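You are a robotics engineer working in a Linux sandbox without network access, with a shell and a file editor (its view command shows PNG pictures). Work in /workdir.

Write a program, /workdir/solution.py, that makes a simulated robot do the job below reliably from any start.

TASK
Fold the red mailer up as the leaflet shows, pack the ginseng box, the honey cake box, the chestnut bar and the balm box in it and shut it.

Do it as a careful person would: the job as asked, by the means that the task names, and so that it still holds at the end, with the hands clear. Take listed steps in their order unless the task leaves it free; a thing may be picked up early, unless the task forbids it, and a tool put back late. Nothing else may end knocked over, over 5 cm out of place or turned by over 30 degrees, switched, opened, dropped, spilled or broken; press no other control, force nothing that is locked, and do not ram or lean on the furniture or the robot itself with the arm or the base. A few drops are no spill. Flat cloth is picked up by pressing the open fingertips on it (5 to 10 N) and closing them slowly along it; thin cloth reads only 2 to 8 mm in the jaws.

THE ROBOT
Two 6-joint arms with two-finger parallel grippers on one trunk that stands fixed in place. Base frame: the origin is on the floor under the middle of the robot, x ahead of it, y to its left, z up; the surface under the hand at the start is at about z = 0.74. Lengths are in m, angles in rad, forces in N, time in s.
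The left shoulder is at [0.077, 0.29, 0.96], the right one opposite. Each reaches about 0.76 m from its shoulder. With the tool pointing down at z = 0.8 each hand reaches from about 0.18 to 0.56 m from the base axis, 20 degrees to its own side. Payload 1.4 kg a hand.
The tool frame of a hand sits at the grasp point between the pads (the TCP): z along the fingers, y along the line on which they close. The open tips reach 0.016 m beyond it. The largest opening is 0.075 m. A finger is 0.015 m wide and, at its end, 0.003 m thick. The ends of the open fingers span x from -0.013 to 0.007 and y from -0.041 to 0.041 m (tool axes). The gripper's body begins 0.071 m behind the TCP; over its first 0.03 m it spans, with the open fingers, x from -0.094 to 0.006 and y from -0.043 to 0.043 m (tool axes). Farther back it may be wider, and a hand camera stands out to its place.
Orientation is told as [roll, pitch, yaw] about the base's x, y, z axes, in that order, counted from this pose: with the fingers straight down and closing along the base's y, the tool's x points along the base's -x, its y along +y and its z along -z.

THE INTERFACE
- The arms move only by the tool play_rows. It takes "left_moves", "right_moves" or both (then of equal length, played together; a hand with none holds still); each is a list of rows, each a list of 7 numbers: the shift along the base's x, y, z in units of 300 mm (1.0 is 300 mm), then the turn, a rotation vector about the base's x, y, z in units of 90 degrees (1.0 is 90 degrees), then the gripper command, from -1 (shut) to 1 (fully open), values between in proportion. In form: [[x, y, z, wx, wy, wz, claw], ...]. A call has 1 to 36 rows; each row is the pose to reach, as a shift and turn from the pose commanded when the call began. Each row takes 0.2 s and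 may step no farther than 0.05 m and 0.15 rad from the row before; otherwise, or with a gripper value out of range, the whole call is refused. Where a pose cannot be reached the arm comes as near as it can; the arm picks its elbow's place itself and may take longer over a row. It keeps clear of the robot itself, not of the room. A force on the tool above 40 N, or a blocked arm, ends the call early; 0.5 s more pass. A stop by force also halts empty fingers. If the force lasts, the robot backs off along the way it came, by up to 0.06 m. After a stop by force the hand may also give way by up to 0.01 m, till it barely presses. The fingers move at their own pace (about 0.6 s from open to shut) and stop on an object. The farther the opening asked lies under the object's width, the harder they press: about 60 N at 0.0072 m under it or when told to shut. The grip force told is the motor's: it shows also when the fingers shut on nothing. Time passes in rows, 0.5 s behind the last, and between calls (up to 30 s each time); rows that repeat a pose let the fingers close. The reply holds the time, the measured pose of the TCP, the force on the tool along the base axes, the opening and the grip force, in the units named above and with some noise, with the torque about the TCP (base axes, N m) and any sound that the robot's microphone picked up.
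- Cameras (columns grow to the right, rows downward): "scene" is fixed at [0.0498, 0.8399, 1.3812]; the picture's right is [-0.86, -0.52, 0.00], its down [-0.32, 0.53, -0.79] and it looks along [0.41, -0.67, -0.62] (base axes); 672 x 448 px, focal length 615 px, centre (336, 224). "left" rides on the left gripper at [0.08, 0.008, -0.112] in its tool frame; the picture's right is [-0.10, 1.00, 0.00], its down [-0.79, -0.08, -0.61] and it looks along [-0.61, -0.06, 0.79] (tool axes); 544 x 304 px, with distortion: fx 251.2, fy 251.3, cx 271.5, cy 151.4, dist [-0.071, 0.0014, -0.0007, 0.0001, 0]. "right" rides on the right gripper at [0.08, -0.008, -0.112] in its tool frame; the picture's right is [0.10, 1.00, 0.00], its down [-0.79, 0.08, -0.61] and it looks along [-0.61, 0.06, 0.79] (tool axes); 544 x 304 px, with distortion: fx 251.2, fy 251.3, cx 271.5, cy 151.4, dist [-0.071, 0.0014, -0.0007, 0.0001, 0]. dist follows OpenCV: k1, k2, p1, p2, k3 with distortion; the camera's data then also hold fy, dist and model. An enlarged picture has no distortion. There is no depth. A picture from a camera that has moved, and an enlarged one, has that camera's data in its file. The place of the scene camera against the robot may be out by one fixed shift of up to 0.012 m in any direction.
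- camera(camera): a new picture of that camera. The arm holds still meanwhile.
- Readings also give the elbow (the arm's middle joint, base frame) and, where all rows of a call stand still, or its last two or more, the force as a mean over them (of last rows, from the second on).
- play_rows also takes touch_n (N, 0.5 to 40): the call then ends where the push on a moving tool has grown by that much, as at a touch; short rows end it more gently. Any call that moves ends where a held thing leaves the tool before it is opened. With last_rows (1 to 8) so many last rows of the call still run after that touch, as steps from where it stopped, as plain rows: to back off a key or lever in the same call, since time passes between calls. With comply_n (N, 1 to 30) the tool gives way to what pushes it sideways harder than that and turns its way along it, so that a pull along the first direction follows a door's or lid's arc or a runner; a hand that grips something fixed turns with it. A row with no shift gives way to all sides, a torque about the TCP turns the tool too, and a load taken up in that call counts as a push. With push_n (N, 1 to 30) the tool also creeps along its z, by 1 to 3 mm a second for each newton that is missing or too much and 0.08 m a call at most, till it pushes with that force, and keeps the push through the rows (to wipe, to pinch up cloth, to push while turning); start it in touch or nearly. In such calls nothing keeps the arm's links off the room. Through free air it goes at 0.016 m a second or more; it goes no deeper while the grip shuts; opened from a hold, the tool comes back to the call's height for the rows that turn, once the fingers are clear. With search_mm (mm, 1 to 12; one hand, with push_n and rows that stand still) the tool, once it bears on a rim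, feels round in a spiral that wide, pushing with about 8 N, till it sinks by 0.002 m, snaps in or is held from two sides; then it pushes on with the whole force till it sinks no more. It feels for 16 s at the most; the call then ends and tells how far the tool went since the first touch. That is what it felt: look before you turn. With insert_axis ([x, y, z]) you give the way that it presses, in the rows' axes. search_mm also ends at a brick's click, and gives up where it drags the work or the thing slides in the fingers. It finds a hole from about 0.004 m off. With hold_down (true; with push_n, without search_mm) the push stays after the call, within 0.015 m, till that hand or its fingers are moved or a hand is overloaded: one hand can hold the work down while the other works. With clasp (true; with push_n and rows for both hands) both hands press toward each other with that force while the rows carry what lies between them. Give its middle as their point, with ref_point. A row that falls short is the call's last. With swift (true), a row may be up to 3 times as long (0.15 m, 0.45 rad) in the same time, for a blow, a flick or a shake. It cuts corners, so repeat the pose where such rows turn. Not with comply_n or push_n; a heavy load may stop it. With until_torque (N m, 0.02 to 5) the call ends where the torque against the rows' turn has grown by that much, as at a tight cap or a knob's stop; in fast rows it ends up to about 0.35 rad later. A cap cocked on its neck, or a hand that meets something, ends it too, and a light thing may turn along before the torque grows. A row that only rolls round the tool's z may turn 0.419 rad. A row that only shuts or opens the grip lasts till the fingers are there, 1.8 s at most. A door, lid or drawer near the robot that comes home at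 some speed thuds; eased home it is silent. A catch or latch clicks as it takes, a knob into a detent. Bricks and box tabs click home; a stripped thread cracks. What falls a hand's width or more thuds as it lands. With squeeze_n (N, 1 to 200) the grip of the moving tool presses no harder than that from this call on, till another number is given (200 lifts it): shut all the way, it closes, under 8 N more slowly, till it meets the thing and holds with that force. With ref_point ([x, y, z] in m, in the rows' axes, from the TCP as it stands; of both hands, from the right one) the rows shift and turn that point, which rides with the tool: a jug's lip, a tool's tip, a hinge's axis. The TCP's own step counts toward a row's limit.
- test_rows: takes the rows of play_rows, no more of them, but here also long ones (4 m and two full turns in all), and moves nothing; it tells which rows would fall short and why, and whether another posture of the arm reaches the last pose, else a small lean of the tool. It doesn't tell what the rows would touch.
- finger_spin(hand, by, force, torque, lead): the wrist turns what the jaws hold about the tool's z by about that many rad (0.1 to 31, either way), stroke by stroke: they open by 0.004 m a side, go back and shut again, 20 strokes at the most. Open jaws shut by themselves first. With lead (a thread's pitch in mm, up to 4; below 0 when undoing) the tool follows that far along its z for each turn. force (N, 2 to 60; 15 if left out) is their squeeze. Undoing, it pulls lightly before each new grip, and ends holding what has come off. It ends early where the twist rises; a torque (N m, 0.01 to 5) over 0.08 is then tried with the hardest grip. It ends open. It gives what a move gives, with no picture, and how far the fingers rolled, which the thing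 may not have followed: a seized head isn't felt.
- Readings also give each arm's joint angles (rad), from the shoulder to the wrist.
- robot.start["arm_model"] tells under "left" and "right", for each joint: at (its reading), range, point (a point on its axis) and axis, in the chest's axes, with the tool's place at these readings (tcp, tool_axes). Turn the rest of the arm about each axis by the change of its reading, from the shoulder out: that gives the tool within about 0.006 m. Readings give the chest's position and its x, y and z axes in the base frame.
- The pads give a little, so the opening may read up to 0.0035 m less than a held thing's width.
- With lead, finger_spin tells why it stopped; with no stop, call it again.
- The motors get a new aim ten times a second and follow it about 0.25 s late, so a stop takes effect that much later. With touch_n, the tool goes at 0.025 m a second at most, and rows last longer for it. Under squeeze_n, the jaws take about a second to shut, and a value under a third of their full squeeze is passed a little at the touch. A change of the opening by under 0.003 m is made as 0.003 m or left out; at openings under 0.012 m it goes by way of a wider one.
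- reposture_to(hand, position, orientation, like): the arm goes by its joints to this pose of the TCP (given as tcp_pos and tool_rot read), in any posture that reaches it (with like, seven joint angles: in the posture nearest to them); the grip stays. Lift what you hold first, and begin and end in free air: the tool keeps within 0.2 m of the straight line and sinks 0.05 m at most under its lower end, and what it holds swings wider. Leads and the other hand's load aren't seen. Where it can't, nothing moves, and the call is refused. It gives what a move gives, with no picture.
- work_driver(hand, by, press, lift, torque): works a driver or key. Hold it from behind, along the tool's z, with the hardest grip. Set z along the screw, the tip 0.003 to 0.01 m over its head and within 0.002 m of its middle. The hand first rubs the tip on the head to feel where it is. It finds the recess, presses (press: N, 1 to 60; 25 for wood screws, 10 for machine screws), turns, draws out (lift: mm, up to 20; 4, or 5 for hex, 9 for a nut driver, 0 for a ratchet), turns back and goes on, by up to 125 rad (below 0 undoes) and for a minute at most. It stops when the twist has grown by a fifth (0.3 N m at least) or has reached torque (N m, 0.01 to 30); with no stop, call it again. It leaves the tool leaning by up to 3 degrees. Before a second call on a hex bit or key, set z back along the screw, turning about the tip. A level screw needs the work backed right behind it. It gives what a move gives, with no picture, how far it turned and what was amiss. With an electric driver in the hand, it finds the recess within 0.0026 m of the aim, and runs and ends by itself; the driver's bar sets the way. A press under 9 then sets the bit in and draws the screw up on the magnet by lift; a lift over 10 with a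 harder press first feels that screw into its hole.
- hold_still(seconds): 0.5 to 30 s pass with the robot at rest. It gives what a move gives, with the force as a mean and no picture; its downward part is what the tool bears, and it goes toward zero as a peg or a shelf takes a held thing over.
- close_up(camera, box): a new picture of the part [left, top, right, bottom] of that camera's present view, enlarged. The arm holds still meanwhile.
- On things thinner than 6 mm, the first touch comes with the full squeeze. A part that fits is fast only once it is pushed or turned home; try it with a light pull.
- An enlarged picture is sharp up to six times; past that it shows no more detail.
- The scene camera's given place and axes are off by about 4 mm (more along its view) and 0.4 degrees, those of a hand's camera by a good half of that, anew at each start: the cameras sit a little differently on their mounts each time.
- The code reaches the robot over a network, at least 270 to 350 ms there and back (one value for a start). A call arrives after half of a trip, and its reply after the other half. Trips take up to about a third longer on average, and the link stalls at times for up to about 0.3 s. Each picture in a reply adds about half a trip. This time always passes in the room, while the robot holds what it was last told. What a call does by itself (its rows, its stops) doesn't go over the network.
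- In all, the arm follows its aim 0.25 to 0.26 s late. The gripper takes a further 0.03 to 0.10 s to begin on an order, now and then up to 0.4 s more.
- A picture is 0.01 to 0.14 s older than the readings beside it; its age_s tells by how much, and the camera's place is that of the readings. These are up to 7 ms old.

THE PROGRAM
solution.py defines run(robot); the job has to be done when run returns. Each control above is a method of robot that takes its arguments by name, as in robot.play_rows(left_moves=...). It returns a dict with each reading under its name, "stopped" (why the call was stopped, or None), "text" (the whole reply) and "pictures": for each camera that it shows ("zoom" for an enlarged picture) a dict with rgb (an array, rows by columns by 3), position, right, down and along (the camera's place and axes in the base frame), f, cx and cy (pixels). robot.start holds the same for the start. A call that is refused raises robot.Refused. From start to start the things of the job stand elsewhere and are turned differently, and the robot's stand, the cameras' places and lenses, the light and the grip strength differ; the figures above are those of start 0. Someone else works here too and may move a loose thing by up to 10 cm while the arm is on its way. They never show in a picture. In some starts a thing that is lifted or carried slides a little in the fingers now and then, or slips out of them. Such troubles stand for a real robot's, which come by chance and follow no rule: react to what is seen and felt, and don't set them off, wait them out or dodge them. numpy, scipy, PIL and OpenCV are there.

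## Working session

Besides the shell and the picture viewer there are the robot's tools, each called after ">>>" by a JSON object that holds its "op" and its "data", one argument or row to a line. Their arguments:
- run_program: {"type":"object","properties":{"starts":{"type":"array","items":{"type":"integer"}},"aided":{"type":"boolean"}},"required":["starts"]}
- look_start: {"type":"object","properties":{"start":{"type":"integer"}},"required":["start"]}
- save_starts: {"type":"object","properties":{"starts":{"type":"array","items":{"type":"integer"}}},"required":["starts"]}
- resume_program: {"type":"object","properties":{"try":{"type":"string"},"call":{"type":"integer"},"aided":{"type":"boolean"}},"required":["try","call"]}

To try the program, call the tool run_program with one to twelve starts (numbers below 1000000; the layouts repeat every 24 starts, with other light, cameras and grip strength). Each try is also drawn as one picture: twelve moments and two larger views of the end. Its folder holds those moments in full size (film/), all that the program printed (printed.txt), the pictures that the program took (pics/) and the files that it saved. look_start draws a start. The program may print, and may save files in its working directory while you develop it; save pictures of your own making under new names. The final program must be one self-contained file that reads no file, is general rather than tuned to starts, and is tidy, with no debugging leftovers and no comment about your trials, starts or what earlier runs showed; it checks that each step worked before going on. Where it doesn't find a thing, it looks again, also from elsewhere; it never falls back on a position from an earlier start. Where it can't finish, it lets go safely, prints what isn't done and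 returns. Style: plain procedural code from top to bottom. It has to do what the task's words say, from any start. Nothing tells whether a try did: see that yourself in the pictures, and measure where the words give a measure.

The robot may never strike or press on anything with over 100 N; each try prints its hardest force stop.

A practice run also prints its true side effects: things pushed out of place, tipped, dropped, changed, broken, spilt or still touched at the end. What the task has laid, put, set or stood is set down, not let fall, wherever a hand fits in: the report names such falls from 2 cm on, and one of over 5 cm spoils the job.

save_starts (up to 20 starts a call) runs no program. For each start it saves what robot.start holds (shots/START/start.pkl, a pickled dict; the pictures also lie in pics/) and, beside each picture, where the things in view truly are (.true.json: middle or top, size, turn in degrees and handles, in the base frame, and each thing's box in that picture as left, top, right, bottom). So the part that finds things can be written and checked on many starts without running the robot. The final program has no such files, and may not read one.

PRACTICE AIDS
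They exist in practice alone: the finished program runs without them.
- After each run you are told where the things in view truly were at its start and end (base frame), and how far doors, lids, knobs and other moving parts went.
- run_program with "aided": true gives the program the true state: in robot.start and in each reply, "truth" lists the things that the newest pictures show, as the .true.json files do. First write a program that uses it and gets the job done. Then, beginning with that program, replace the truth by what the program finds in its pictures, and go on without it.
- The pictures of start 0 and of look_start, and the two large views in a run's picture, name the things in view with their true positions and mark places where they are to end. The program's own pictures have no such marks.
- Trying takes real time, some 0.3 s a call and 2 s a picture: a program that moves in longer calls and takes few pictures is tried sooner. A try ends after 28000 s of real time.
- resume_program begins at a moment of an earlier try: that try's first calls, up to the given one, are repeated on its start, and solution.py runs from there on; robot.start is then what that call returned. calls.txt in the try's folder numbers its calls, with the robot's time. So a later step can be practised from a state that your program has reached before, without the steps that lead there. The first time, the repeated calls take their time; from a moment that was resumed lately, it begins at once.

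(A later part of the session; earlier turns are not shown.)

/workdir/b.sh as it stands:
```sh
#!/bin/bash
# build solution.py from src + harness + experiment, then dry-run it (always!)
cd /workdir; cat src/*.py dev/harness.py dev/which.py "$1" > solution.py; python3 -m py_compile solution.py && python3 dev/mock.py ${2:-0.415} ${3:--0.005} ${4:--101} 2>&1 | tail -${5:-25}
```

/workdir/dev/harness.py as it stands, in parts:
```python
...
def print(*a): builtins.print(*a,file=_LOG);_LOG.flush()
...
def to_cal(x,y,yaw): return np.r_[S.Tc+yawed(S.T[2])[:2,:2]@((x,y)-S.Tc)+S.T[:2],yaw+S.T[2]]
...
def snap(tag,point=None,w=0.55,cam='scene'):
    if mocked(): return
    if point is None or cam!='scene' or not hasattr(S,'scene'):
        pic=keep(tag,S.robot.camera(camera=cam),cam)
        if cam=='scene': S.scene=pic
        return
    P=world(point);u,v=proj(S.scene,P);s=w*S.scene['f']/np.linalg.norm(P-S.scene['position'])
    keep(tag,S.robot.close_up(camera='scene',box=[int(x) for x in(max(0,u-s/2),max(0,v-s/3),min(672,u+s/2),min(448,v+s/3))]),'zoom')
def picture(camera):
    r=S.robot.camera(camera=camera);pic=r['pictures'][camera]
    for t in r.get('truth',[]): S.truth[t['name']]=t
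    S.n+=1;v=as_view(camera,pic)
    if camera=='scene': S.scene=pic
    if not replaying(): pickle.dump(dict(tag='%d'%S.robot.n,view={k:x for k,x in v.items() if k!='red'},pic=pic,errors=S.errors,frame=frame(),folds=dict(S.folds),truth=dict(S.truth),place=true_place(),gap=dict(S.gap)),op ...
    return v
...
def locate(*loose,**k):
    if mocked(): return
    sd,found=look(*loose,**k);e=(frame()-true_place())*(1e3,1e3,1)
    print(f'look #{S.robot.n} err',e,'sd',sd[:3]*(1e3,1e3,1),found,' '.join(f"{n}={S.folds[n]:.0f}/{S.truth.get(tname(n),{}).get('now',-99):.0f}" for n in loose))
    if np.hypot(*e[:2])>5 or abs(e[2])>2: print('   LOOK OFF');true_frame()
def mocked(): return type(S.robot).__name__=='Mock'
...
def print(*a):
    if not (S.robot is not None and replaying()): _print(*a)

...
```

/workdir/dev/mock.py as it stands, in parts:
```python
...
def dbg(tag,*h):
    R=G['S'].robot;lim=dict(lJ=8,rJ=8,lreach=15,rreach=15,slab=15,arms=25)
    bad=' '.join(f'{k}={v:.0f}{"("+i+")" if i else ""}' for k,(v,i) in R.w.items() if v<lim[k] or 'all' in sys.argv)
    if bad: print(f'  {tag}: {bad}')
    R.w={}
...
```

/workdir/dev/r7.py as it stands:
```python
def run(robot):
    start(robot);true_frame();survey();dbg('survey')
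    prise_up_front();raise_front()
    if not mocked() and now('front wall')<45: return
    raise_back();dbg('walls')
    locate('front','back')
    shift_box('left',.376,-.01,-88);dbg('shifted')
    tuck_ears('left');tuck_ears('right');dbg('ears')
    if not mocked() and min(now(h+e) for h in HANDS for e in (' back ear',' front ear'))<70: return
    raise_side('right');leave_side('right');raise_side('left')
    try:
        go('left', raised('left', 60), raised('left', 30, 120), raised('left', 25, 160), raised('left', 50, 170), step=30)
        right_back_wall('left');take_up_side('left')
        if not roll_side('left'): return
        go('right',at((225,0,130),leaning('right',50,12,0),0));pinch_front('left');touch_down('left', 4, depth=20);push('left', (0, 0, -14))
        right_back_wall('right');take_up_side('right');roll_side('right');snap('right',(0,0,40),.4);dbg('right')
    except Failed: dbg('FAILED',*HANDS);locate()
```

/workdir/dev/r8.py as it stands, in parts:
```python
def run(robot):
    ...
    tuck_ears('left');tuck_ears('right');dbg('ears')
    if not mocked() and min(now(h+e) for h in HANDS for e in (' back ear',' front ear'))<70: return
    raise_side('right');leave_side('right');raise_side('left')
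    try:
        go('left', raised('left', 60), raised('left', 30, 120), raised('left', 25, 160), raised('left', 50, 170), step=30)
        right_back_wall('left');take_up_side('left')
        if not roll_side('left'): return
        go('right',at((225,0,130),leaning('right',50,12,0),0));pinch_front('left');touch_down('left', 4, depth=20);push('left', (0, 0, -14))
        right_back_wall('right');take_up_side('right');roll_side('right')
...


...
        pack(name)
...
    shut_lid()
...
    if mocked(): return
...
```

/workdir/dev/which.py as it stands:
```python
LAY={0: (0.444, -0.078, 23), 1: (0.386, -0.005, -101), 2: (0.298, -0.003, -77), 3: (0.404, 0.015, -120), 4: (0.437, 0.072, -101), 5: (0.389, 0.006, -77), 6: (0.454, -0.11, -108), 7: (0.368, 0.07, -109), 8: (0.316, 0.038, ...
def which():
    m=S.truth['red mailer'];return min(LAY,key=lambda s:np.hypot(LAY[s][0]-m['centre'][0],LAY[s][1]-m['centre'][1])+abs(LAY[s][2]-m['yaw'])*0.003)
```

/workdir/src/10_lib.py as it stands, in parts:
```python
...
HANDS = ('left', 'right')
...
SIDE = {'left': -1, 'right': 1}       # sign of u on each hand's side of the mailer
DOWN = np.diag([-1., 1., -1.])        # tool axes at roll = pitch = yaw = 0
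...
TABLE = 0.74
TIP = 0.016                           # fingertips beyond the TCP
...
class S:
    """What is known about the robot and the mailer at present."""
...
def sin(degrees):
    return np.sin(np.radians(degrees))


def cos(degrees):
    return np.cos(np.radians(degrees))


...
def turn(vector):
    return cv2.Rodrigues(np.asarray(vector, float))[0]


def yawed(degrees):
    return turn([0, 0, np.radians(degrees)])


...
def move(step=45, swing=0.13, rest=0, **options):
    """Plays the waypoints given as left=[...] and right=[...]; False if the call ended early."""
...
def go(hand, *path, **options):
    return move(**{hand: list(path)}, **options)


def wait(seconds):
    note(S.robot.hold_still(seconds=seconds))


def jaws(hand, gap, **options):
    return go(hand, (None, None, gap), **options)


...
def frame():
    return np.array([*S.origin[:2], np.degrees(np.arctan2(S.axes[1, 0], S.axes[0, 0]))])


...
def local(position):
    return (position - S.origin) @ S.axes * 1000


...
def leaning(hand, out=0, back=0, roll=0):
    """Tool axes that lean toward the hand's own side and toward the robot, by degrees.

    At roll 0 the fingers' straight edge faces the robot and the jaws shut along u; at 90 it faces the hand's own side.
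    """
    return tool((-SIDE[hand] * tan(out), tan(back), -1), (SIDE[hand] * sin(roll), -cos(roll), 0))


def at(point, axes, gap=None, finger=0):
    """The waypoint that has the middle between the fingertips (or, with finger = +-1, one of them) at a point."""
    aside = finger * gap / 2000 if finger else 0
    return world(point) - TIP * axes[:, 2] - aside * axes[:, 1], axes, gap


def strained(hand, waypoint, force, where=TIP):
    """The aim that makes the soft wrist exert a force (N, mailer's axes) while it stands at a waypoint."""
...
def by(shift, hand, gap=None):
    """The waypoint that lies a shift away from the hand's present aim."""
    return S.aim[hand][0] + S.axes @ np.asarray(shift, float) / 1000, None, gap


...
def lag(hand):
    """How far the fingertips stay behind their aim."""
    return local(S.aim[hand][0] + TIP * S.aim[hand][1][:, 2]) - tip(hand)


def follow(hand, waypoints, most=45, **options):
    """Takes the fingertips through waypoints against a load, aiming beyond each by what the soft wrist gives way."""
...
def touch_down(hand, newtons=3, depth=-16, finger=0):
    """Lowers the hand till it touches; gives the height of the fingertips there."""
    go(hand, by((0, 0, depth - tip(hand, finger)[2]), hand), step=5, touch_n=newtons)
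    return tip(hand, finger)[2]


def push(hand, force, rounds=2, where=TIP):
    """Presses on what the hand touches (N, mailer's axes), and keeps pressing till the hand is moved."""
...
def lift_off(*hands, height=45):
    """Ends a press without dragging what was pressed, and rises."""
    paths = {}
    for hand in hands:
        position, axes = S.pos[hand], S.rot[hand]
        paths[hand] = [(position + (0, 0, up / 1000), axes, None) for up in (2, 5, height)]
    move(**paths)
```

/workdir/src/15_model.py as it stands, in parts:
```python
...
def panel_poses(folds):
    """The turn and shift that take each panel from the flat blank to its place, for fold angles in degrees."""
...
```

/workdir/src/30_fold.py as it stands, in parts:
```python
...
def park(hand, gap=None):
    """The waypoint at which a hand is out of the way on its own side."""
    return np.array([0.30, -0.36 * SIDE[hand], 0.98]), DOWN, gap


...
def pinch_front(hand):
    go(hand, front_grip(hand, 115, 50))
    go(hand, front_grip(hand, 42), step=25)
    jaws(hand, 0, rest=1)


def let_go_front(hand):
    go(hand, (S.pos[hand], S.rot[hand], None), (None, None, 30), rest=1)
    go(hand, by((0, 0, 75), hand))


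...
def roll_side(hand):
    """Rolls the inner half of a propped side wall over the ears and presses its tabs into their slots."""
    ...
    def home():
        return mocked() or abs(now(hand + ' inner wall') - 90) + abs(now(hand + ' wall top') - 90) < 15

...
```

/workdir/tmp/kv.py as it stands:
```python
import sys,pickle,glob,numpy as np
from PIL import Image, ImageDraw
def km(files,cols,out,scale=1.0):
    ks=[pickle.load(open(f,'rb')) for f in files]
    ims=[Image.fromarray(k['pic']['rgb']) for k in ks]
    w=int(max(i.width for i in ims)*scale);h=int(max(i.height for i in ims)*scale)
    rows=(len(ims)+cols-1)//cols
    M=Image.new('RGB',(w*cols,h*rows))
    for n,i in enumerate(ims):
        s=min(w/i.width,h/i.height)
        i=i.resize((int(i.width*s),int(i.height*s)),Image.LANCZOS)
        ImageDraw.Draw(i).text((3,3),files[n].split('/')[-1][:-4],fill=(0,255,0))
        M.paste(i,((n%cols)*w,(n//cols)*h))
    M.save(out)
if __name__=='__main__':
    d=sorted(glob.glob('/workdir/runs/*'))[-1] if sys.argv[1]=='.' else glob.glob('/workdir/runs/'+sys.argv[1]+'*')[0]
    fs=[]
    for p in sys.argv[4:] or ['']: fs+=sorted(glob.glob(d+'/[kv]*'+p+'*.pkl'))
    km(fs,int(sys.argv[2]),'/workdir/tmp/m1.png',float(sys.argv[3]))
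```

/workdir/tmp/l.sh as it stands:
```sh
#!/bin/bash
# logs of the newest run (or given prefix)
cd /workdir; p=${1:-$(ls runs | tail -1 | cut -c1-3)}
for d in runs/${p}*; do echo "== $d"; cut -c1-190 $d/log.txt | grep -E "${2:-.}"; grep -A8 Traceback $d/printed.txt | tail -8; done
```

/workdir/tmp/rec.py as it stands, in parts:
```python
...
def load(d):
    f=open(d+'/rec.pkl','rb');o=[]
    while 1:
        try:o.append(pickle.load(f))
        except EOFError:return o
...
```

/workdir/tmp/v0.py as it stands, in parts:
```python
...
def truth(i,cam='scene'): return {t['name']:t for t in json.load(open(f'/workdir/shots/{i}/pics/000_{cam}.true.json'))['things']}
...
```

```bash
cd /workdir && cp src/30_fold.py tmp/30_fold_049.py && cp src/10_lib.py tmp/10_lib_049.py && cat > src/40_pack.py <<'E'


# ---------------------------------------------------------------- packing

SIZES = {'ginseng box': (105, 42, 18), 'honey cake box': (75, 50, 18), 'chestnut bar': (100, 34, 17), 'balm box': (85, 36, 18)}
# They lie side by side across the base. name: (hand, u where it is lowered, u where it is left, tilt that clears the side wall)
SLOTS = {'honey cake box': ('left', -14, -14, 0), 'ginseng box': ('left', -69, -64, 13),
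         'balm box': ('right', 40, 32, 0), 'chestnut bar': ('right', 75, 68, 14)}


def over(place, z, lean=28, gap=None):
    """The waypoint with the fingertips at a height over a place (x, y, yaw), the straight edge and the lean toward its yaw."""
    axes = yawed(place[2] - 180) @ turn((0, -np.radians(lean), 0)) @ DOWN
    return np.array([*place[:2], TABLE + z / 1000]) - TIP * axes[:, 2], axes, gap


def pick(hand, name):
    width = SIZES[name][1]
    x, y, yaw = item_place(name)
    roll = (SIDE[hand] * (yaw - 180) + 60) % 180 - 60
    place = x, y, 180 + SIDE[hand] * roll
    go(hand, over(place, 130, 0, 75), over(place, 110, 0), rest=1)
    if not mocked(): picture(hand)
    go(hand, over(place, 45, gap=min(75, width + 24)), over(place, 22))
    level = touch_down(hand, depth=-6)
    dbg('table', hand)
    go(hand, by((0, 0, 5), hand))
    jaws(hand, 0, squeeze_n=15, rest=3)
    dbg('gripped', hand)
    go(hand, over(place, 30), over(place, 110), step=30)
    dbg('lifted', hand)


def pack(name):
    hand, lowered, final, tilt = SLOTS[name]
    side, width = SIDE[hand], SIZES[name][1]

    def inside(u, z, v=2, tilt=tilt, gap=None):
        return at((u, v, z), turn(S.axes @ (0, -side * np.radians(tilt), 0)) @ leaning(hand, 0, 28, 0), gap)

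    pick(hand, name)
    go(hand, inside(side * 250, 115, -30, 0), inside(lowered, 115, -30), inside(lowered, 100), rest=1)
    if not mocked(): picture(hand)
    go(hand, inside(lowered, 38), step=20)
    level = touch_down(hand, depth=2)
    dbg('floor', hand)
    go(hand, inside(lowered, level + 2), inside(final, level + 1, tilt=tilt * 0.7), step=3, rest=1)
    dbg('slid', hand)
    jaws(hand, S.gap[hand] + 5, rest=2, squeeze_n=200)
    dbg('opened', hand)
    go(hand, inside(final, 30, tilt=tilt * 0.7), step=8)
    go(hand, inside(final, 100, -5, tilt * 0.7))
    items()
E
cat > src/50_shut.py <<'E'


# ---------------------------------------------------------------- shutting

def hold_front(hand):
    pinch_front(hand)
    touch_down(hand, 4, depth=20)
    push(hand, (0, 0, -14))


def fold_wing(hand, most=160):
    """Sweeps a wing of the upright lid round, so far that it springs back square."""
    side = SIDE[hand]
    leans = {-25: (60, 13, 12), 0: (65, 15, 14), 45: (62, 18, 14), 90: (53, 23, 4), 125: (27, 55, 2), 165: (24, 58, 0)}

    def sweep(angle, radius=43, z=132, behind=7):
        point = (side * (97.5 + radius * cos(angle) + behind * sin(angle)), 67.5 - radius * sin(angle) + behind * cos(angle) - 7 * cos(angle), z)
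        lean = [np.interp(angle, list(leans), values) for values in zip(*leans.values())]
        return at(point, leaning(hand, *lean), 0)

    axes = sweep(-25)[1]
    go(hand, *[at((side * u, v, 132), axes, 0) for u, v in ((205, 20), (190, 105), (140, 102))])
    dbg('behind', hand)
    go(hand, *[sweep(angle) for angle in (0, 15, 30, 45)], step=10)
    dbg('45', hand)
    go(hand, *[sweep(angle) for angle in (60, 75, 90, 105, 122)], step=10)
    dbg('120', hand)
    follow(hand, [sweep(angle) for angle in (140, most - 3, most)], step=10)
    dbg('wing', hand)
    wait(8)
    dbg('held', hand)
    go(hand, *[sweep(angle) for angle in (135, 110, 95, 80, 65)], step=20)
    dbg('rest', hand)
    go(hand, at((side * 185, -10, 140), sweep(65)[1]))
    S.folds[hand + ' wing'] = 90
    locate('lid', hand + ' wing')


def bend_flap(hand):
    """Pinches the tuck flap and turns it about its crease."""

    def grip(angle, gap=None, radius=24):
        axes = turn(S.axes[:, 0] * np.radians(angle)) @ leaning(hand, 55, 0, 90)
        return at((SIDE[hand] * 58, 67 - radius * sin(angle), 194 + radius * cos(angle)), axes, gap)

    go(hand, at((SIDE[hand] * 190, 0, 230), grip(0)[1], 50), at((SIDE[hand] * 150, 67, 275), grip(0)[1]))
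    go(hand, grip(0), step=25)
    jaws(hand, 0, rest=1)
    dbg('pinched', hand)
    go(hand, *[grip(angle) for angle in (13, 26, 39, 52, 65, 78)], swing=0.08, rest=1)
    dbg('bent', hand)
    wait(8)
    go(hand, grip(60), grip(45), swing=0.1)
    jaws(hand, 40, rest=1)
    dbg('let go', hand)
    go(hand, grip(45, radius=90))
    S.folds['flap'] = 45


def on_panel(name, u, v, lid, flap):
    """Where a fingertip is that rests on the outside of the lid or the flap, and the way in which it presses."""
    axes, shift = panel_poses({'back': S.folds['back'], 'lid': lid + 90 - S.folds['back'], 'flap': flap})[name]
    return axes @ (u, v, -3.5) + shift, axes[:, 2]


def shut_lid():
    """Brings the lid down by its flap, guides the flap in behind the front wall and presses the lid home."""

    def on_flap(lid, flap, radius=39):
        lean = [np.interp(lid + flap, (40, 110, 175), values) for values in ((35, 25, 23), (10, 30, 44), (80, 80, 80))]
        return at(on_panel('flap', -18, 259 + radius, lid, flap)[0], leaning('left', *lean), 0)

    def on_lid(lid, newtons=0, clear=0):
        point, inward = on_panel('lid', 35, 129.5 + 52, lid, 0)
        return strained('right', at(point - clear * inward, leaning('right', np.interp(lid, (35, 60), (34, 27)), -8, 0), 0), newtons * inward)

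    def steer(*stages, newtons=None):
        for lid, flap in stages:
            position, axes, gap = on_flap(lid, flap)
            beyond = lag('left') * (0, 1, 1)
            beyond *= min(1, 45 / (np.linalg.norm(beyond) + 1e-9))
            paths = {'left': [(position + S.axes @ beyond / 1000, axes, gap)]}
            if newtons:
                paths['right'] = [on_lid(lid, newtons)]
            move(**paths, step=8)
            dbg(f'{lid}/{flap} {np.round(on_panel("flap", -18, 298, lid, flap)[0][1:])}', *paths)

    move(left=[on_flap(0, 10, 90), on_flap(0, 10)], right=[at((210, 40, 150), on_lid(35)[1], 0)])
    steer((0, 35), (5, 55), (12, 72), (22, 84), (32, 88), (40, 90), (42, 90))
    go('right', at((170, 90, 140), on_lid(35)[1]), on_lid(42, clear=25))
    go('right', on_lid(42, 4), step=8, rest=1)
    dbg('on lid', *HANDS)
    steer((46, 98), (50, 106), (54, 112), (56, 113), newtons=5)
    snap('above', (0, 0, 80), 0.35)
    steer((61, 112), (66, 110), (70, 107), newtons=5)
    snap('in', (0, 0, 80), 0.35)
    go('left', (S.pos['left'], None, None), (S.pos['left'] + S.axes @ (0, -0.025, 0.012), None, None), step=8)
    dbg('off flap', *HANDS)
    go('right', on_lid(78, 8), on_lid(85, 8), step=4, rest=1)
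    dbg('down', 'right')
    axes = leaning('left', 25, 15, 80)
    go('left', at((-18, -85, 115), axes), at((-18, -45, 110), axes), at((-18, -45, 90), axes))
    touch_down('left', 6, depth=55)
    dbg('touched', *HANDS)
    lift_off('right')
    push('left', (0, 0, -12))
    dbg('pressed', 'left')
    wait(15)
    dbg('pressed', 'left')
    lift_off('left', height=70)
    dbg('off', 'left')
    move(**{hand: [park(hand)] for hand in HANDS})
    wait(10)
    snap('shut', (0, 0, 60), 0.35)
    dbg('end')
E
python3 - <<'E'
s=open('/workdir/dev/r7.py').read()
s=s.replace("roll_side('right');snap('right',(0,0,40),.4);dbg('right')\n    except Failed: dbg('FAILED',*HANDS);locate()","roll_side('right')\n    except Failed: return\n")
s+='''
    move(**{hand: [by((0,-20,60),hand),park(hand)] for hand in HANDS});locate('back','lid');items()
    for name in SLOTS:
        pack(name)
        if name in ('ginseng box','chestnut bar'):
            h=SLOTS[name][0]
            if not mocked(): picture(h)
            go(h,by((0,-30,30),h),park(h))
    locate('back','lid');snap('packed',(0,0,30),.35)
    hold_front('left');fold_wing('right');let_go_front('left');go('left',at((-205,20,132),leaning('left',60,13,12),0))
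    hold_front('right');fold_wing('left');bend_flap('left');let_go_front('right')
    go('right',at((210,-20,150),leaning('right',30,0,0),0));locate('lid','flap','left wing','right wing')
    shut_lid()
def item_place(name):
    if mocked(): return {'ginseng box':(.3,.245,127),'honey cake box':(.5,.316,163),'chestnut bar':(.397,-.38,-159),'balm box':(.519,-.28,-86)}[name]
    t=S.truth[name];return to_cal(*t['centre'][:2],t['yaw'])
def items():
    if mocked(): return
    print('   ',' '.join(f"{n[:4]}{np.round(local(np.r_[item_place(n)[:2],S.truth[n]['centre'][2]]))} y{(item_place(n)[2]-frame()[2])%180-90:.0f} t{S.truth[n]['tilt']}" for n in SLOTS))
'''
open('/workdir/dev/r8.py','w').write(s)
E
./b.sh dev/r8.py 0.415 -0.005 -101 40
```

```text
(0.415, -0.005, -101.0)
  scoop: slab=8(l2)
  opened: arms=12(25)
  ear: arms=24(52)
  on lid: rJ=7(j4)
  70/107 [-58.  70.]: slab=13(l2)
  off flap: slab=13(l2)
  time 788
```

```bash
cd /workdir && sed -i 's/at((170, 90, 140), on_lid(35)\[1\])/at((165, 62, 135), on_lid(35)[1])/' src/50_shut.py && ./b.sh dev/r8.py 0.415 -0.005 -101 40
```

```text
(0.415, -0.005, -101.0)
  scoop: slab=8(l2)
  opened: arms=12(25)
  ear: arms=24(52)
  70/107 [-58.  70.]: slab=13(l2)
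  off flap: slab=13(l2)
  time 787
```

>>> {"op": "resume_program", "data": {
  "try": "runs/049_start9",
  "call": 264,
  "aided": true
}}

```text
start 9: the program ran to its end; ended at 907 s after 157 calls; force stops 2, the hardest at 43 N; side effects: none; picture: runs/050_start9/film.png
truly, at the start (base frame, m): red mailer middle [0.415, -0.005, 0.741], turned -101.0 degrees; ginseng box middle [0.297, 0.29, 0.749], turned 129.0 degrees; red mailer inside top [0.419, -0.006, 0.743], turned -101.0 degrees; honey cake box middle [0.5, 0.316, 0.749], turned 163.0 degrees; chestnut bar middle [0.397, -0.38, 0.748], turned -159.0 degrees; balm box middle [0.519, -0.28, 0.749], turned -86.0 degrees; red mailer left front ear middle [0.345, 0.145, 0.741], turned to -0.0 degrees (shut 90.0, open 0.0); red mailer left wall top middle [0.448, 0.166, 0.741], turned to 0.0 degrees (shut 90.0, open 0.0); red mailer left outer wall middle [0.441, 0.132, 0.741], turned to 0.0 degrees (shut 90.0, open 0.0); red mailer left inner wall middle [0.454, 0.2, 0.741], turned to 0.0 degrees (shut 90.0, open 0.0); red mailer right front ear middle [0.295, -0.12, 0.741], turned to -0.0 degrees (shut 90.0, open 0.0); red mailer right wall top middle [0.382, -0.177, 0.741], turned to 0.0 degrees (shut 90.0, open 0.0); red mailer right outer wall middle [0.389, -0.143, 0.741], turned to 0.0 degrees (shut 90.0, open 0.0); red mailer right inner wall middle [0.376, -0.211, 0.741], turned to 0.0 degrees (shut 90.0, open 0.0); red mailer front wall middle [0.319, 0.013, 0.741], turned to 0.0 degrees (shut 90.0, open 0.0); red mailer left back ear middle [0.535, 0.109, 0.741], turned to 0.0 degrees (shut 90.0, open 0.0)
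truly, at the end (base frame, m): red mailer middle [0.427, -0.005, 0.741], turned -93.0 degrees; ginseng box middle [0.423, 0.064, 0.752], turned 179.0 degrees; honey cake box middle [0.43, 0.015, 0.752], turned 178.0 degrees; chestnut bar middle [0.38, -0.144, 0.748], turned -176.0 degrees; balm box middle [0.424, -0.039, 0.752], turned 178.0 degrees; red mailer right lid wing middle [0.42, -0.101, 0.822], turned to 91.6 degrees (shut 90.0, open 0.0); red mailer right wall top middle [0.422, -0.11, 0.805], turned to 89.8 degrees (shut 90.0, open 0.0); red mailer right front ear middle [0.386, -0.108, 0.772], turned to 89.6 degrees (shut 90.0, open 0.0); red mailer left lid wing middle [0.428, 0.092, 0.822], turned to 90.2 degrees (shut 90.0, open 0.0); red mailer left wall top middle [0.432, 0.1, 0.804], turned to 90.6 degrees (shut 90.0, open 0.0); red mailer right outer wall middle [0.422, -0.113, 0.773], turned to 89.6 degrees (shut 90.0, open 0.0); red mailer right inner wall middle [0.422, -0.106, 0.774], turned to 89.6 degrees (shut 90.0, open 0.0); red mailer left outer wall middle [0.432, 0.104, 0.773], turned to 89.6 degrees (shut 90.0, open 0.0); red mailer right back ear middle [0.458, -0.111, 0.771], turned to 89.6 degrees (shut 90.0, open 0.0); red mailer tuck flap middle [0.357, -0.002, 0.873], turned to 42.5 degrees (shut 90.0, open 0.0); red mailer lid middle [0.438, -0.005, 0.841], turned to 54.5 degrees (shut 90.0, open 0.0)
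truly, parts that move: red mailer left front ear turns from 90 (shut) to 0 (open) degrees: -0 at the start, -0 to 90.1 on the way, 89.6 at the end; red mailer left wall top turns from 90 (shut) to 0 (open) degrees: 0 at the start, 0 to 99.6 on the way, 90.6 at the end; red mailer left outer wall turns from 90 (shut) to 0 (open) degrees: 0 at the start, 0 to 90.4 on the way, 89.6 at the end; red mailer left inner wall turns from 90 (shut) to 0 (open) degrees: 0 at the start, 0 to 106.7 on the way, 88.8 at the end; red mailer right front ear turns from 90 (shut) to 0 (open) degrees: -0 at the start, -0 to 92.2 on the way, 89.6 at the end; red mailer right wall top turns from 90 (shut) to 0 (open) degrees: 0 at the start, 0 to 99.4 on the way, 89.8 at the end; red mailer right outer wall turns from 90 (shut) to 0 (open) degrees: 0 at the start, 0 to 90.4 on the way, 89.6 at the end; red mailer right inner wall turns from 90 (shut) to 0 (open) degrees: 0 at the start, 0 to 106.7 on the way, 89.6 at the end
```

```bash
cd /workdir; tmp/l.sh | sed -E 's/ (fw|lbe|lfe|liw|low|lwt|rbe|rfe|riw|row|rwt)=(8[6-9]|9[0-3])//g'
```

```text
== runs/050_start9
resumed (np.float64(0.00029999999999996696), '/workdir/runs/049_start9/rec.idx', 264)
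look #267 err [1.7 0.7 0.1] sd [1.  1.6 0.2] [147, 87, 62] back=90/90 right outer=88/90
look #271 err [-2.1  1.9  0.4] sd [1.5 1.3 0.5] [88, 115, 109] back=90/90 lid=-1/1
    hone[-308.  128.    9.] y-21 t0 gins[-253.  -77.    9.] y-57 t0 balm[288. 101.   9.] y90 t0 ches[378. -28.   8.] y17 t0
table #275 l[-310 127  3] lag[0 0 0] F[ 0.2 -1.2 0.8] o74.9 bw=89 llw=1 rlw=1 |M[2. 2. 1.] -0
gripped #277 l[-309 128  8] lag[-0 -1 -0] F[-0.6 1  0.6] o49.7 g16 T-0.01 bw=89 llw=1 rlw=1 |M[2. 2. 1.] -0
lifted #278 l[-305 127 109] lag[-3 1 1] F[-0.7 -1 -1.3] o49.7 g16 T0.00 bw=89 llw=1 rlw=1 |M[2. 2. 1.] -0
floor #282 l[-15  2 11] lag[0 0 0] F[ 0.9 0.8 -0.1] o49.7 g16 T0.01 bw=89 |M[2. 2. 1.] -0
slid #283 l[-14  1 11] lag[0 1 1] F[0.7 0.3 1.6] o49.7 g16 T-0.06 bw=89 |M[2. 2. 1.] -0
opened #284 l[-14  1 11] lag[0 1 1] F[ 0.3 -0.6 -0.8] o54.4 bw=89 |M[2. 2. 1.] -0
    hone[-14.   4.  12.] y1 t0 gins[-253.  -77.    9.] y-57 t0 balm[288. 101.   9.] y90 t0 ches[378. -28.   8.] y17 t0
table #290 l[-251 -77  2] lag[0 0 0] F[-1.6 -3.3 9.6] o65.2 bw=89 llw=1 rlw=1 |M[2. 2. 1.] -0
gripped #292 l[-251 -77  6] lag[ 0 -0 1] F[-1.2 1.4 0.8] o41.8 g15 T0.02 bw=89 llw=1 rlw=1 |M[2. 2. 1.] -0
lifted #293 l[-251 -76 107] lag[-1 -1 3] F[-0.1 -0.2 -1.2] o41.8 g15 T-0.03 bw=89 llw=1 rlw=1 |M[2. 2. 1.] -0
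floor #297 l[-69  2 15] lag[0 0 0] F[ 1.1 -0.1 1.7] o41.8 g15 T-0.06 bw=89 llw=1 |M[2. 2. 1.] -0
slid #298 l[-65  1 15] lag[1 1 1] F[ 1.3 -0.1 -0.6] o41.8 g15 T0.04 bw=89 llw=1 |M[2. 2. 1.] -0
opened #299 l[-65  1 15] lag[1 1 1] F[ 0.5 -0.1 0.4] o46.8 bw=89 llw=1 |M[2. 2. 1.] -0
    hone[-9.  4. 12.] y3 t0 gins[-64.  -1.  12.] y1 t0 balm[288. 101.   9.] y90 t0 ches[378. -28.   8.] y17 t0
table #307 r[288 102  5] lag[0 0 0] F[ 0.5 0.7 -0.4] o60.1 bw=89 llw=1 rlw=1 |M[2. 2. 1.] -0
gripped #309 r[287 101  9] lag[1 1 1] F[-0.4 -0.3 0.2] o35.6 g15 T0.01 bw=89 llw=1 rlw=1 |M[2. 2. 1.] -0
lifted #310 r[286 99 109] lag[2 2 1] F[ 0.3 1.2 -1 ] o35.6 g15 T-0.02 bw=89 llw=1 rlw=1 |M[2. 2. 1.] -0
floor #314 r[40 1 10] lag[0 0 0] F[-0.5 0.3 2.5] o35.6 g15 T-0.01 bw=89 |M[2. 2. 1.] -0
slid #315 r[33 3 11] lag[-1 -1 -1] F[ 1.3 -1.4 0.9] o35.6 g15 T0.03 bw=89 |M[2. 2. 1.] -0
opened #316 r[33 3 11] lag[-1 -1 -0] F[ 1.4 -0.1 -0.1] o40.7 bw=89 |M[2. 2. 1.] -0
    hone[-18.   5.  12.] y-0 t0 gins[-64.  -1.  12.] y1 t0 balm[34.  2. 12.] y1 t0 ches[378. -28.   8.] y17 t0
table #322 r[379 -28  4] lag[0 0 0] F[-0.8 -0.2 1.5] o58.3 llw=1 rlw=1 |M[2. 2. 1.] -0
gripped #324 r[379 -28 10] lag[ 0 -1 -1] F[-0.1 -0.6 0.3] o33.5 g13 T-0.02 llw=1 rlw=1 |M[2. 2. 1.] -0
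lifted #325 r[375 -29 110] lag[3 1 0] F[ 1.1 -0.2 -1.7] o33.5 g12 T-0.04 llw=1 rlw=1 |M[2. 2. 1.] -0
   !! stopped in row 9 (right hand): the held thing left the tool; the commanded pose is now the measured one
   !! heard: thud
floor #329 r[75 2 7] lag[0 0 0] F[ 1 -0.3 2.3] bw=89 rlw=1 |M[2. 2. 1.] -0
slid #330 r[68 2 8] lag[-0 0 -0] F[-0.1 0.5 -0.1] bw=89 rlw=1 |M[2. 2. 1.] -0
opened #331 r[68 3 8] lag[ 0 -1 -1] F[1.1 0.6 0.6] o6.1 bw=89 rlw=1 |M[2. 2. 1.] -0
    hone[-18.   5.  12.] y-0 t0 gins[-64.  -1.  12.] y1 t0 balm[34.  2. 12.] y1 t0 ches[141. -27.   8.] y-0 t0
look #338 err [-2.   2.5  0.5] sd [1.6 1.3 0.6] [71, 89, 125] back=90/89 lid=-1/1
behind #345 r[140 103 133] lag[ 0 -1 -1] F[ 0.3 1.8 -0.5] bw=89 rlw=1 |M[ 2. -0.  2.] 1
45 #346 r[133 44 133] lag[-1 -6 -1] F[ 1.2 4.3 -0.3] rlw=17 |M[ 3. -0.  3.] 1 tilt2
120 #347 r[ 88 33 130] lag[-7 -2 2] F[ 1.7 0.4 -0.1] l=2 rlw=113 |M[ 3. -0.  2.] 1
wing #350 r[ 58 53 128] lag[-3 3 4] F[ 0.3 -1.2 -0.8] l=-4 rlw=154 |M[ 2. -0.  1.] 1
held #351 r[ 58 53 128] lag[-3 3 4] F[ 0.2 -0.6 0.5] l=-4 rlw=154 |M[ 2. -0.  1.] 1
rest #352 r[121 27 132] lag[ 1 1 -0] F[-0.7 -1.3 0.4] rlw=92 |M[ 2. -0.  2.] 1
look #356 err [ 1.2  1.1 -0. ] sd [0.8 1.2 0.3] [128, 36, 152] lid=-3/-4 right wing=91/92
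behind #365 l[-140 102 133] lag[ 0 0 -1] F[ 0.1 -1  1 ] llw=1 rlw=92 |M[ 1. -0.  2.] 0
45 #366 l[-135  44 130] lag[ 2 -7 2] F[-0.6 2.1 0 ] llw=19 |M[ 1. -1.  3.] 0 tilt1
120 #367 l[-88 32 129] lag[ 7 -1 3] F[-3.4 -1.1 0.6] llw=110 l=2 |M[ 1. -1.  2.] 0
wing #370 l[-59 53 126] lag[4 3 6] F[-1.2 -1.7 0.2] llw=152 l=-4 |M[ 2. -0.  1.] 0
held #371 l[-58 53 127] lag[4 3 5] F[-0.2 -2  0.7] llw=152 l=-4 |M[ 2. -0.  1.] 0
rest #372 l[-122  30 132] lag[ 0 -1 -0] F[-0.3 -0.7 0.3] llw=90 |M[ 2. -0.  1.] 0
look #376 err [ 1.5  0.7 -0.8] sd [0.9 1.2 0.3] [65, 149, 37] lid=-3/-4 left wing=92/90
pinched #379 l[-58 66 217] lag[-0 1 1] F[0.6 0.3 0 ] o2.2 g53 T0.04 llw=90 l=1 rlw=92 |M[ 1. -1.  2.] 1
bent #380 l[-59 45 199] lag[ 1 -1 0] F[-0.5 -0.9 2.1] o2.2 g54 T0.12 llw=90 rlw=92 tf=78 |M[-1. -0.  1.] 1
   !! stopped in row 1 (right hand): the force on the tool passed its limit at 40 N (the readings are from after the stop); the commanded pose is 
let go #383 l[-58 48 210] lag[0 0 0] F[0.2 0.5 0.1] o40.3 llw=90 rlw=92 tf=45 |M[-1.  6.  2.] -1
look #390 err [0.4 0.6 0.5] sd [1.  1.  0.4] [151, 81, 218] lid=-0/1 flap=42/45 left wing=92/90 right wing=88/92
0/35 [ 48. 229.] #392 l[-18 49 227] lag[-0 -0 0] F[-1.2 -0.4 -1.3] llw=90 rlw=92 tf=45 |M[ 1. -0.  1.] -0
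5/55 [ 24. 217.] #393 l[-18 28 221] lag[ 0 -5 -3] F[1.5 1 0.9] llw=90 l=5 rlw=92 tf=46 |M[ 1. -0.  1.] -0
12/72 [  1. 200.] #394 l[-15  3 202] lag[-3 -6 -5] F[0.3 0.7 2.5] llw=90 l=14 rlw=92 tf=58 |M[ 1. -0.  1.] -0
22/84 [-21. 179.] #395 l[-16 -22 179] lag[-2 -6 -5] F[-0.4 -0.2 4.3] llw=90 l=26 rlw=92 tf=73 |M[ 1. -0.  1.] -0
32/88 [-39. 159.] #396 l[-18 -42 157] lag[-0 -3 -3] F[-0.4 -2  4.2] llw=90 l=38 rlw=92 tf=75 |M[ 1. -0.  1.] -0
40/90 [-50. 142.] #397 l[-17 -52 141] lag[-1 -1 -2] F[-0.5 -1  3.5] llw=90 l=47 rlw=92 tf=67 |M[2. 6. 1.] -0
42/90 [-53. 138.] #398 l[-16 -53 137] lag[-2 -1 -1] F[-0.5 -2.4 2.8] llw=90 l=49 rlw=92 tf=66 |M[2. 6. 1.] -0
on lid #400 l[-16 -54 137] lag[-2 0 -1] F[-0.4 -1.8 2.2] r[ 40 30 107] lag[-1 -4 -1] F[-0.7 1.3 0 ] bw=91 llw=90 l=50 rlw=92 tf=63 |M[2. 7. 1.] -0
46/98 [-54. 126.] #401 l[-17 -57 124] lag[-1 4 1] F[-0 -2.8 2.8] r[ 40 26 103] lag[-0 -4 0] F[ 0.6 -1.3 -0.3] bw=91 l=56 rlw=92 tf=63 |M[ 2. 10.  1.]
50/106 [-53. 114.] #402 l[-19 -53 114] lag[1 3 2] F[-0.8 -2.7 2.4] r[ 40 24 100] lag[-0 -4 0] F[-0.6 1.7 0.5] bw=91 l=61 rlw=92 tf=61 |M[ 4. 16.  1.]
54/112 [-53. 104.] #403 l[-19 -53 103] lag[1 3 3] F[-0.8 -1.7 1.7] r[41 22 95] lag[-1 -3 1] F[-0.6 3.3 1.5] bw=91 l=66 rlw=92 tf=58 |M[ 5. 19.  1.] -
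56/113 [-53. 100.] #404 l[-19 -53 100] lag[1 3 2] F[ 0.5 -1.2 1.4] r[41 21 94] lag[-1 -3 2] F[0.4 1.4 0.9] bw=91 l=68 rlw=92 tf=56 |M[ 5. 19.  1.] -5
61/112 [-57.  89.] #406 l[-19 -54 90] lag[1 1 1] F[-0.6 -1.4 2.4] r[41 18 90] lag[-1 -1 1] F[-0.1 1.1 0.9] bw=91 l=72 rlw=92 tf=55 |M[ 5. 21.  1.] -5
66/110 [-60.  79.] #407 l[-18 -57 80] lag[-0 -2 -1] F[-0.3 -0.6 1.5] r[40 15 85] lag[-0 2 2] F[ 1.3 -1.1 -0.1] bw=91 l=76 rlw=92 tf=53 |M[ 5. 21.  1.
70/107 [-62.  70.] #408 l[-18 -62 72] lag[-0 -2 -3] F[-0.2 0.3 1.4] r[40 16 83] lag[-1 0 -0] F[ 0.3 0.1 -0.4] bw=91 l=78 rlw=92 tf=51 |M[ 5. 22.  1.]
off flap #410 l[-17 -86 83] lag[-1 -1 1] F[1 0.7 0.7] r[40 16 83] lag[-1 0 -0] F[0.2 0.2 2.3] bw=91 l=77 rlw=92 tf=45 |M[ 5. 22.  1.] -5
down #411 r[40 14 70] lag[ 1 5 -5] F[-0.3 0.9 5.8] bw=91 l=86 rlw=92 tf=41 |M[ 5. 22.  1.] -5
touched #413 l[-19 -45 70] lag[0 0 0] F[-0.3 -0.4 1.6] r[40 14 72] lag[0 0 0] F[0.9 1 0.8] bw=91 l=87 rlw=92 tf=41 |M[ 5. 22.  1.] -5
pressed #416 l[-38 -66 52] lag[-4 -1 -2] F[-0.8 -0.4 -0.1] llw=90 l=86 rlw=92 tf=42 |M[ 5. 22.  1.] -5
pressed #417 l[-38 -66 52] lag[-4 -2 -2] F[-0.7 -0  0.6] llw=90 l=86 rlw=92 tf=42 |M[ 5. 22.  1.] -5
off #418 l[-37 -67 124] lag[-1 1 -2] F[-0.1 0.6 -0.5] bw=91 l=59 rlw=92 tf=42 |M[ 5. 23.  1.] -5
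end #421  llw=90 rlw=92 |M[ 6. 22.  1.] -6
```

```bash
cd /workdir
cat > tmp/rp.py <<'E'
import pickle,sys,glob,numpy as np
f=open(glob.glob(f'/workdir/runs/{sys.argv[1]}*/rec.pkl')[0],'rb');n=0;a,b=int(sys.argv[2]),int(sys.argv[3])
while n<=b:
    name,r=pickle.load(f)
    if n>=a: print(n,name,r.get('t'),*[f"{h[0]} {np.round(np.array(r[h+'_tcp_pos'])*1e3,1)} F{r[h+'_ft_force']} o{r[h+'_opening']} g{r[h+'_finger_force']}" for h in('left','right') if h+'_tcp_pos' in r],'|',r.get('stopped'), r['text'][-400:] if 'v' in sys.argv else '')
    n+=1
E
python3 tmp/rp.py 050 377 385; python3 tmp/rp.py 050 326 326 v; python3 tmp/kv.py 050 3 0.62 packed above _in shut v273 v280 v30
```

```text
377 play_rows 804.7 l [ 452.1  162.  1028.6] F[-2.5, 0.1, 0.4] o0.0497 g0.0 r [339.5 -77.8 796.8] F[-0.3, 0.5, 12.5] o0.0025 g53.9 | None 
378 play_rows 806.6 l [458.4  68.7 974. ] F[0.1, 0.6, 0.0] o0.0497 g0.1 r [339.5 -77.8 796.8] F[-0.8, -0.8, 13.9] o0.0025 g54.2 | None 
379 play_rows 808.0 l [458.7  68.7 972.9] F[0.4, -0.6, 0.0] o0.0022 g53.4 r [339.5 -77.8 796.8] F[-0.6, -0.2, 13.8] o0.0025 g53.6 | None 
380 play_rows 812.7 l [420.6  68.7 955.6] F[-0.9, 0.4, 2.1] o0.0022 g53.8 r [341.  -77.4 796.7] F[-0.5, 0.1, 13.4] o0.0025 g54.2 | None 
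381 hold_still 821.5 l [420.4  68.7 955.6] F[-1.0, 0.5, 1.4] o0.0022 g53.2 r [341.  -77.4 796.7] F[-1.0, 0.1, 14.2] o0.0025 g54.0 | None 
382 play_rows 823.7 l [430.7  66.8 969.9] F[-1.3, 2.2, 0.6] o0.0025 g54.4 r [344.5 -71.6 801.8] F[-6.2, -1.6, 1.1] o0.0029 g54.4 | None 
383 play_rows 824.9 l [431.1  66.7 970.3] F[0.5, -0.2, 0.1] o0.0403 g0.0 r [343.6 -73.3 797.4] F[-1.2, -0.1, 0.3] o0.0025 g53.4 | stopped in row 1 (right hand): the force on the tool passed its limit at 40 N (the readings are from after the stop); the commanded pose is now the measured one 
384 play_rows 826.1 l [ 386.    65.6 1016.9] F[1.3, -0.5, -0.5] o0.0403 g0.0 r [343.6 -73.4 797.4] F[-0.3, -1.4, 4.0] o0.0025 g54.4 | None 
385 play_rows 827.7 l [ 385.    65.1 1017.3] F[0.7, -0.3, -0.4] o0.0403 g0.2 r [342.7 -73.7 797.1] F[-0.2, 0.4, -0.2] o0.0295 g0.1 | None 
326 play_rows 704.2 l [304.4 369.8 981.7] F[0.1, 1.0, 0.1] o0.0468 g0.1 r [400.4 -76.6 853.6] F[-0.9, -1.4, -0.8] o0.0194 g0.2 | stopped in row 9 (right hand): the held thing left the tool; the commanded pose is now the measured one .524, 0.0, 1.703, 0.661, 2.061, 0.492]
right_elbow: [0.1731, -0.199, 1.1889]
right joints allow a turn about the tool's z of: [1.571, -2.618]
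chest position: [0.0001, -0.0002, 0.9598]
chest axes: [[1.0, 0.0, 0.0], [0.0, 1.0, 0.0], [0.0, 0.0, 1.0]]
heard: thud
stops so far: 1, the hardest at 43 N
stopped in row 9 (right hand): the held thing left the tool; the commanded pose is now the measured one
```

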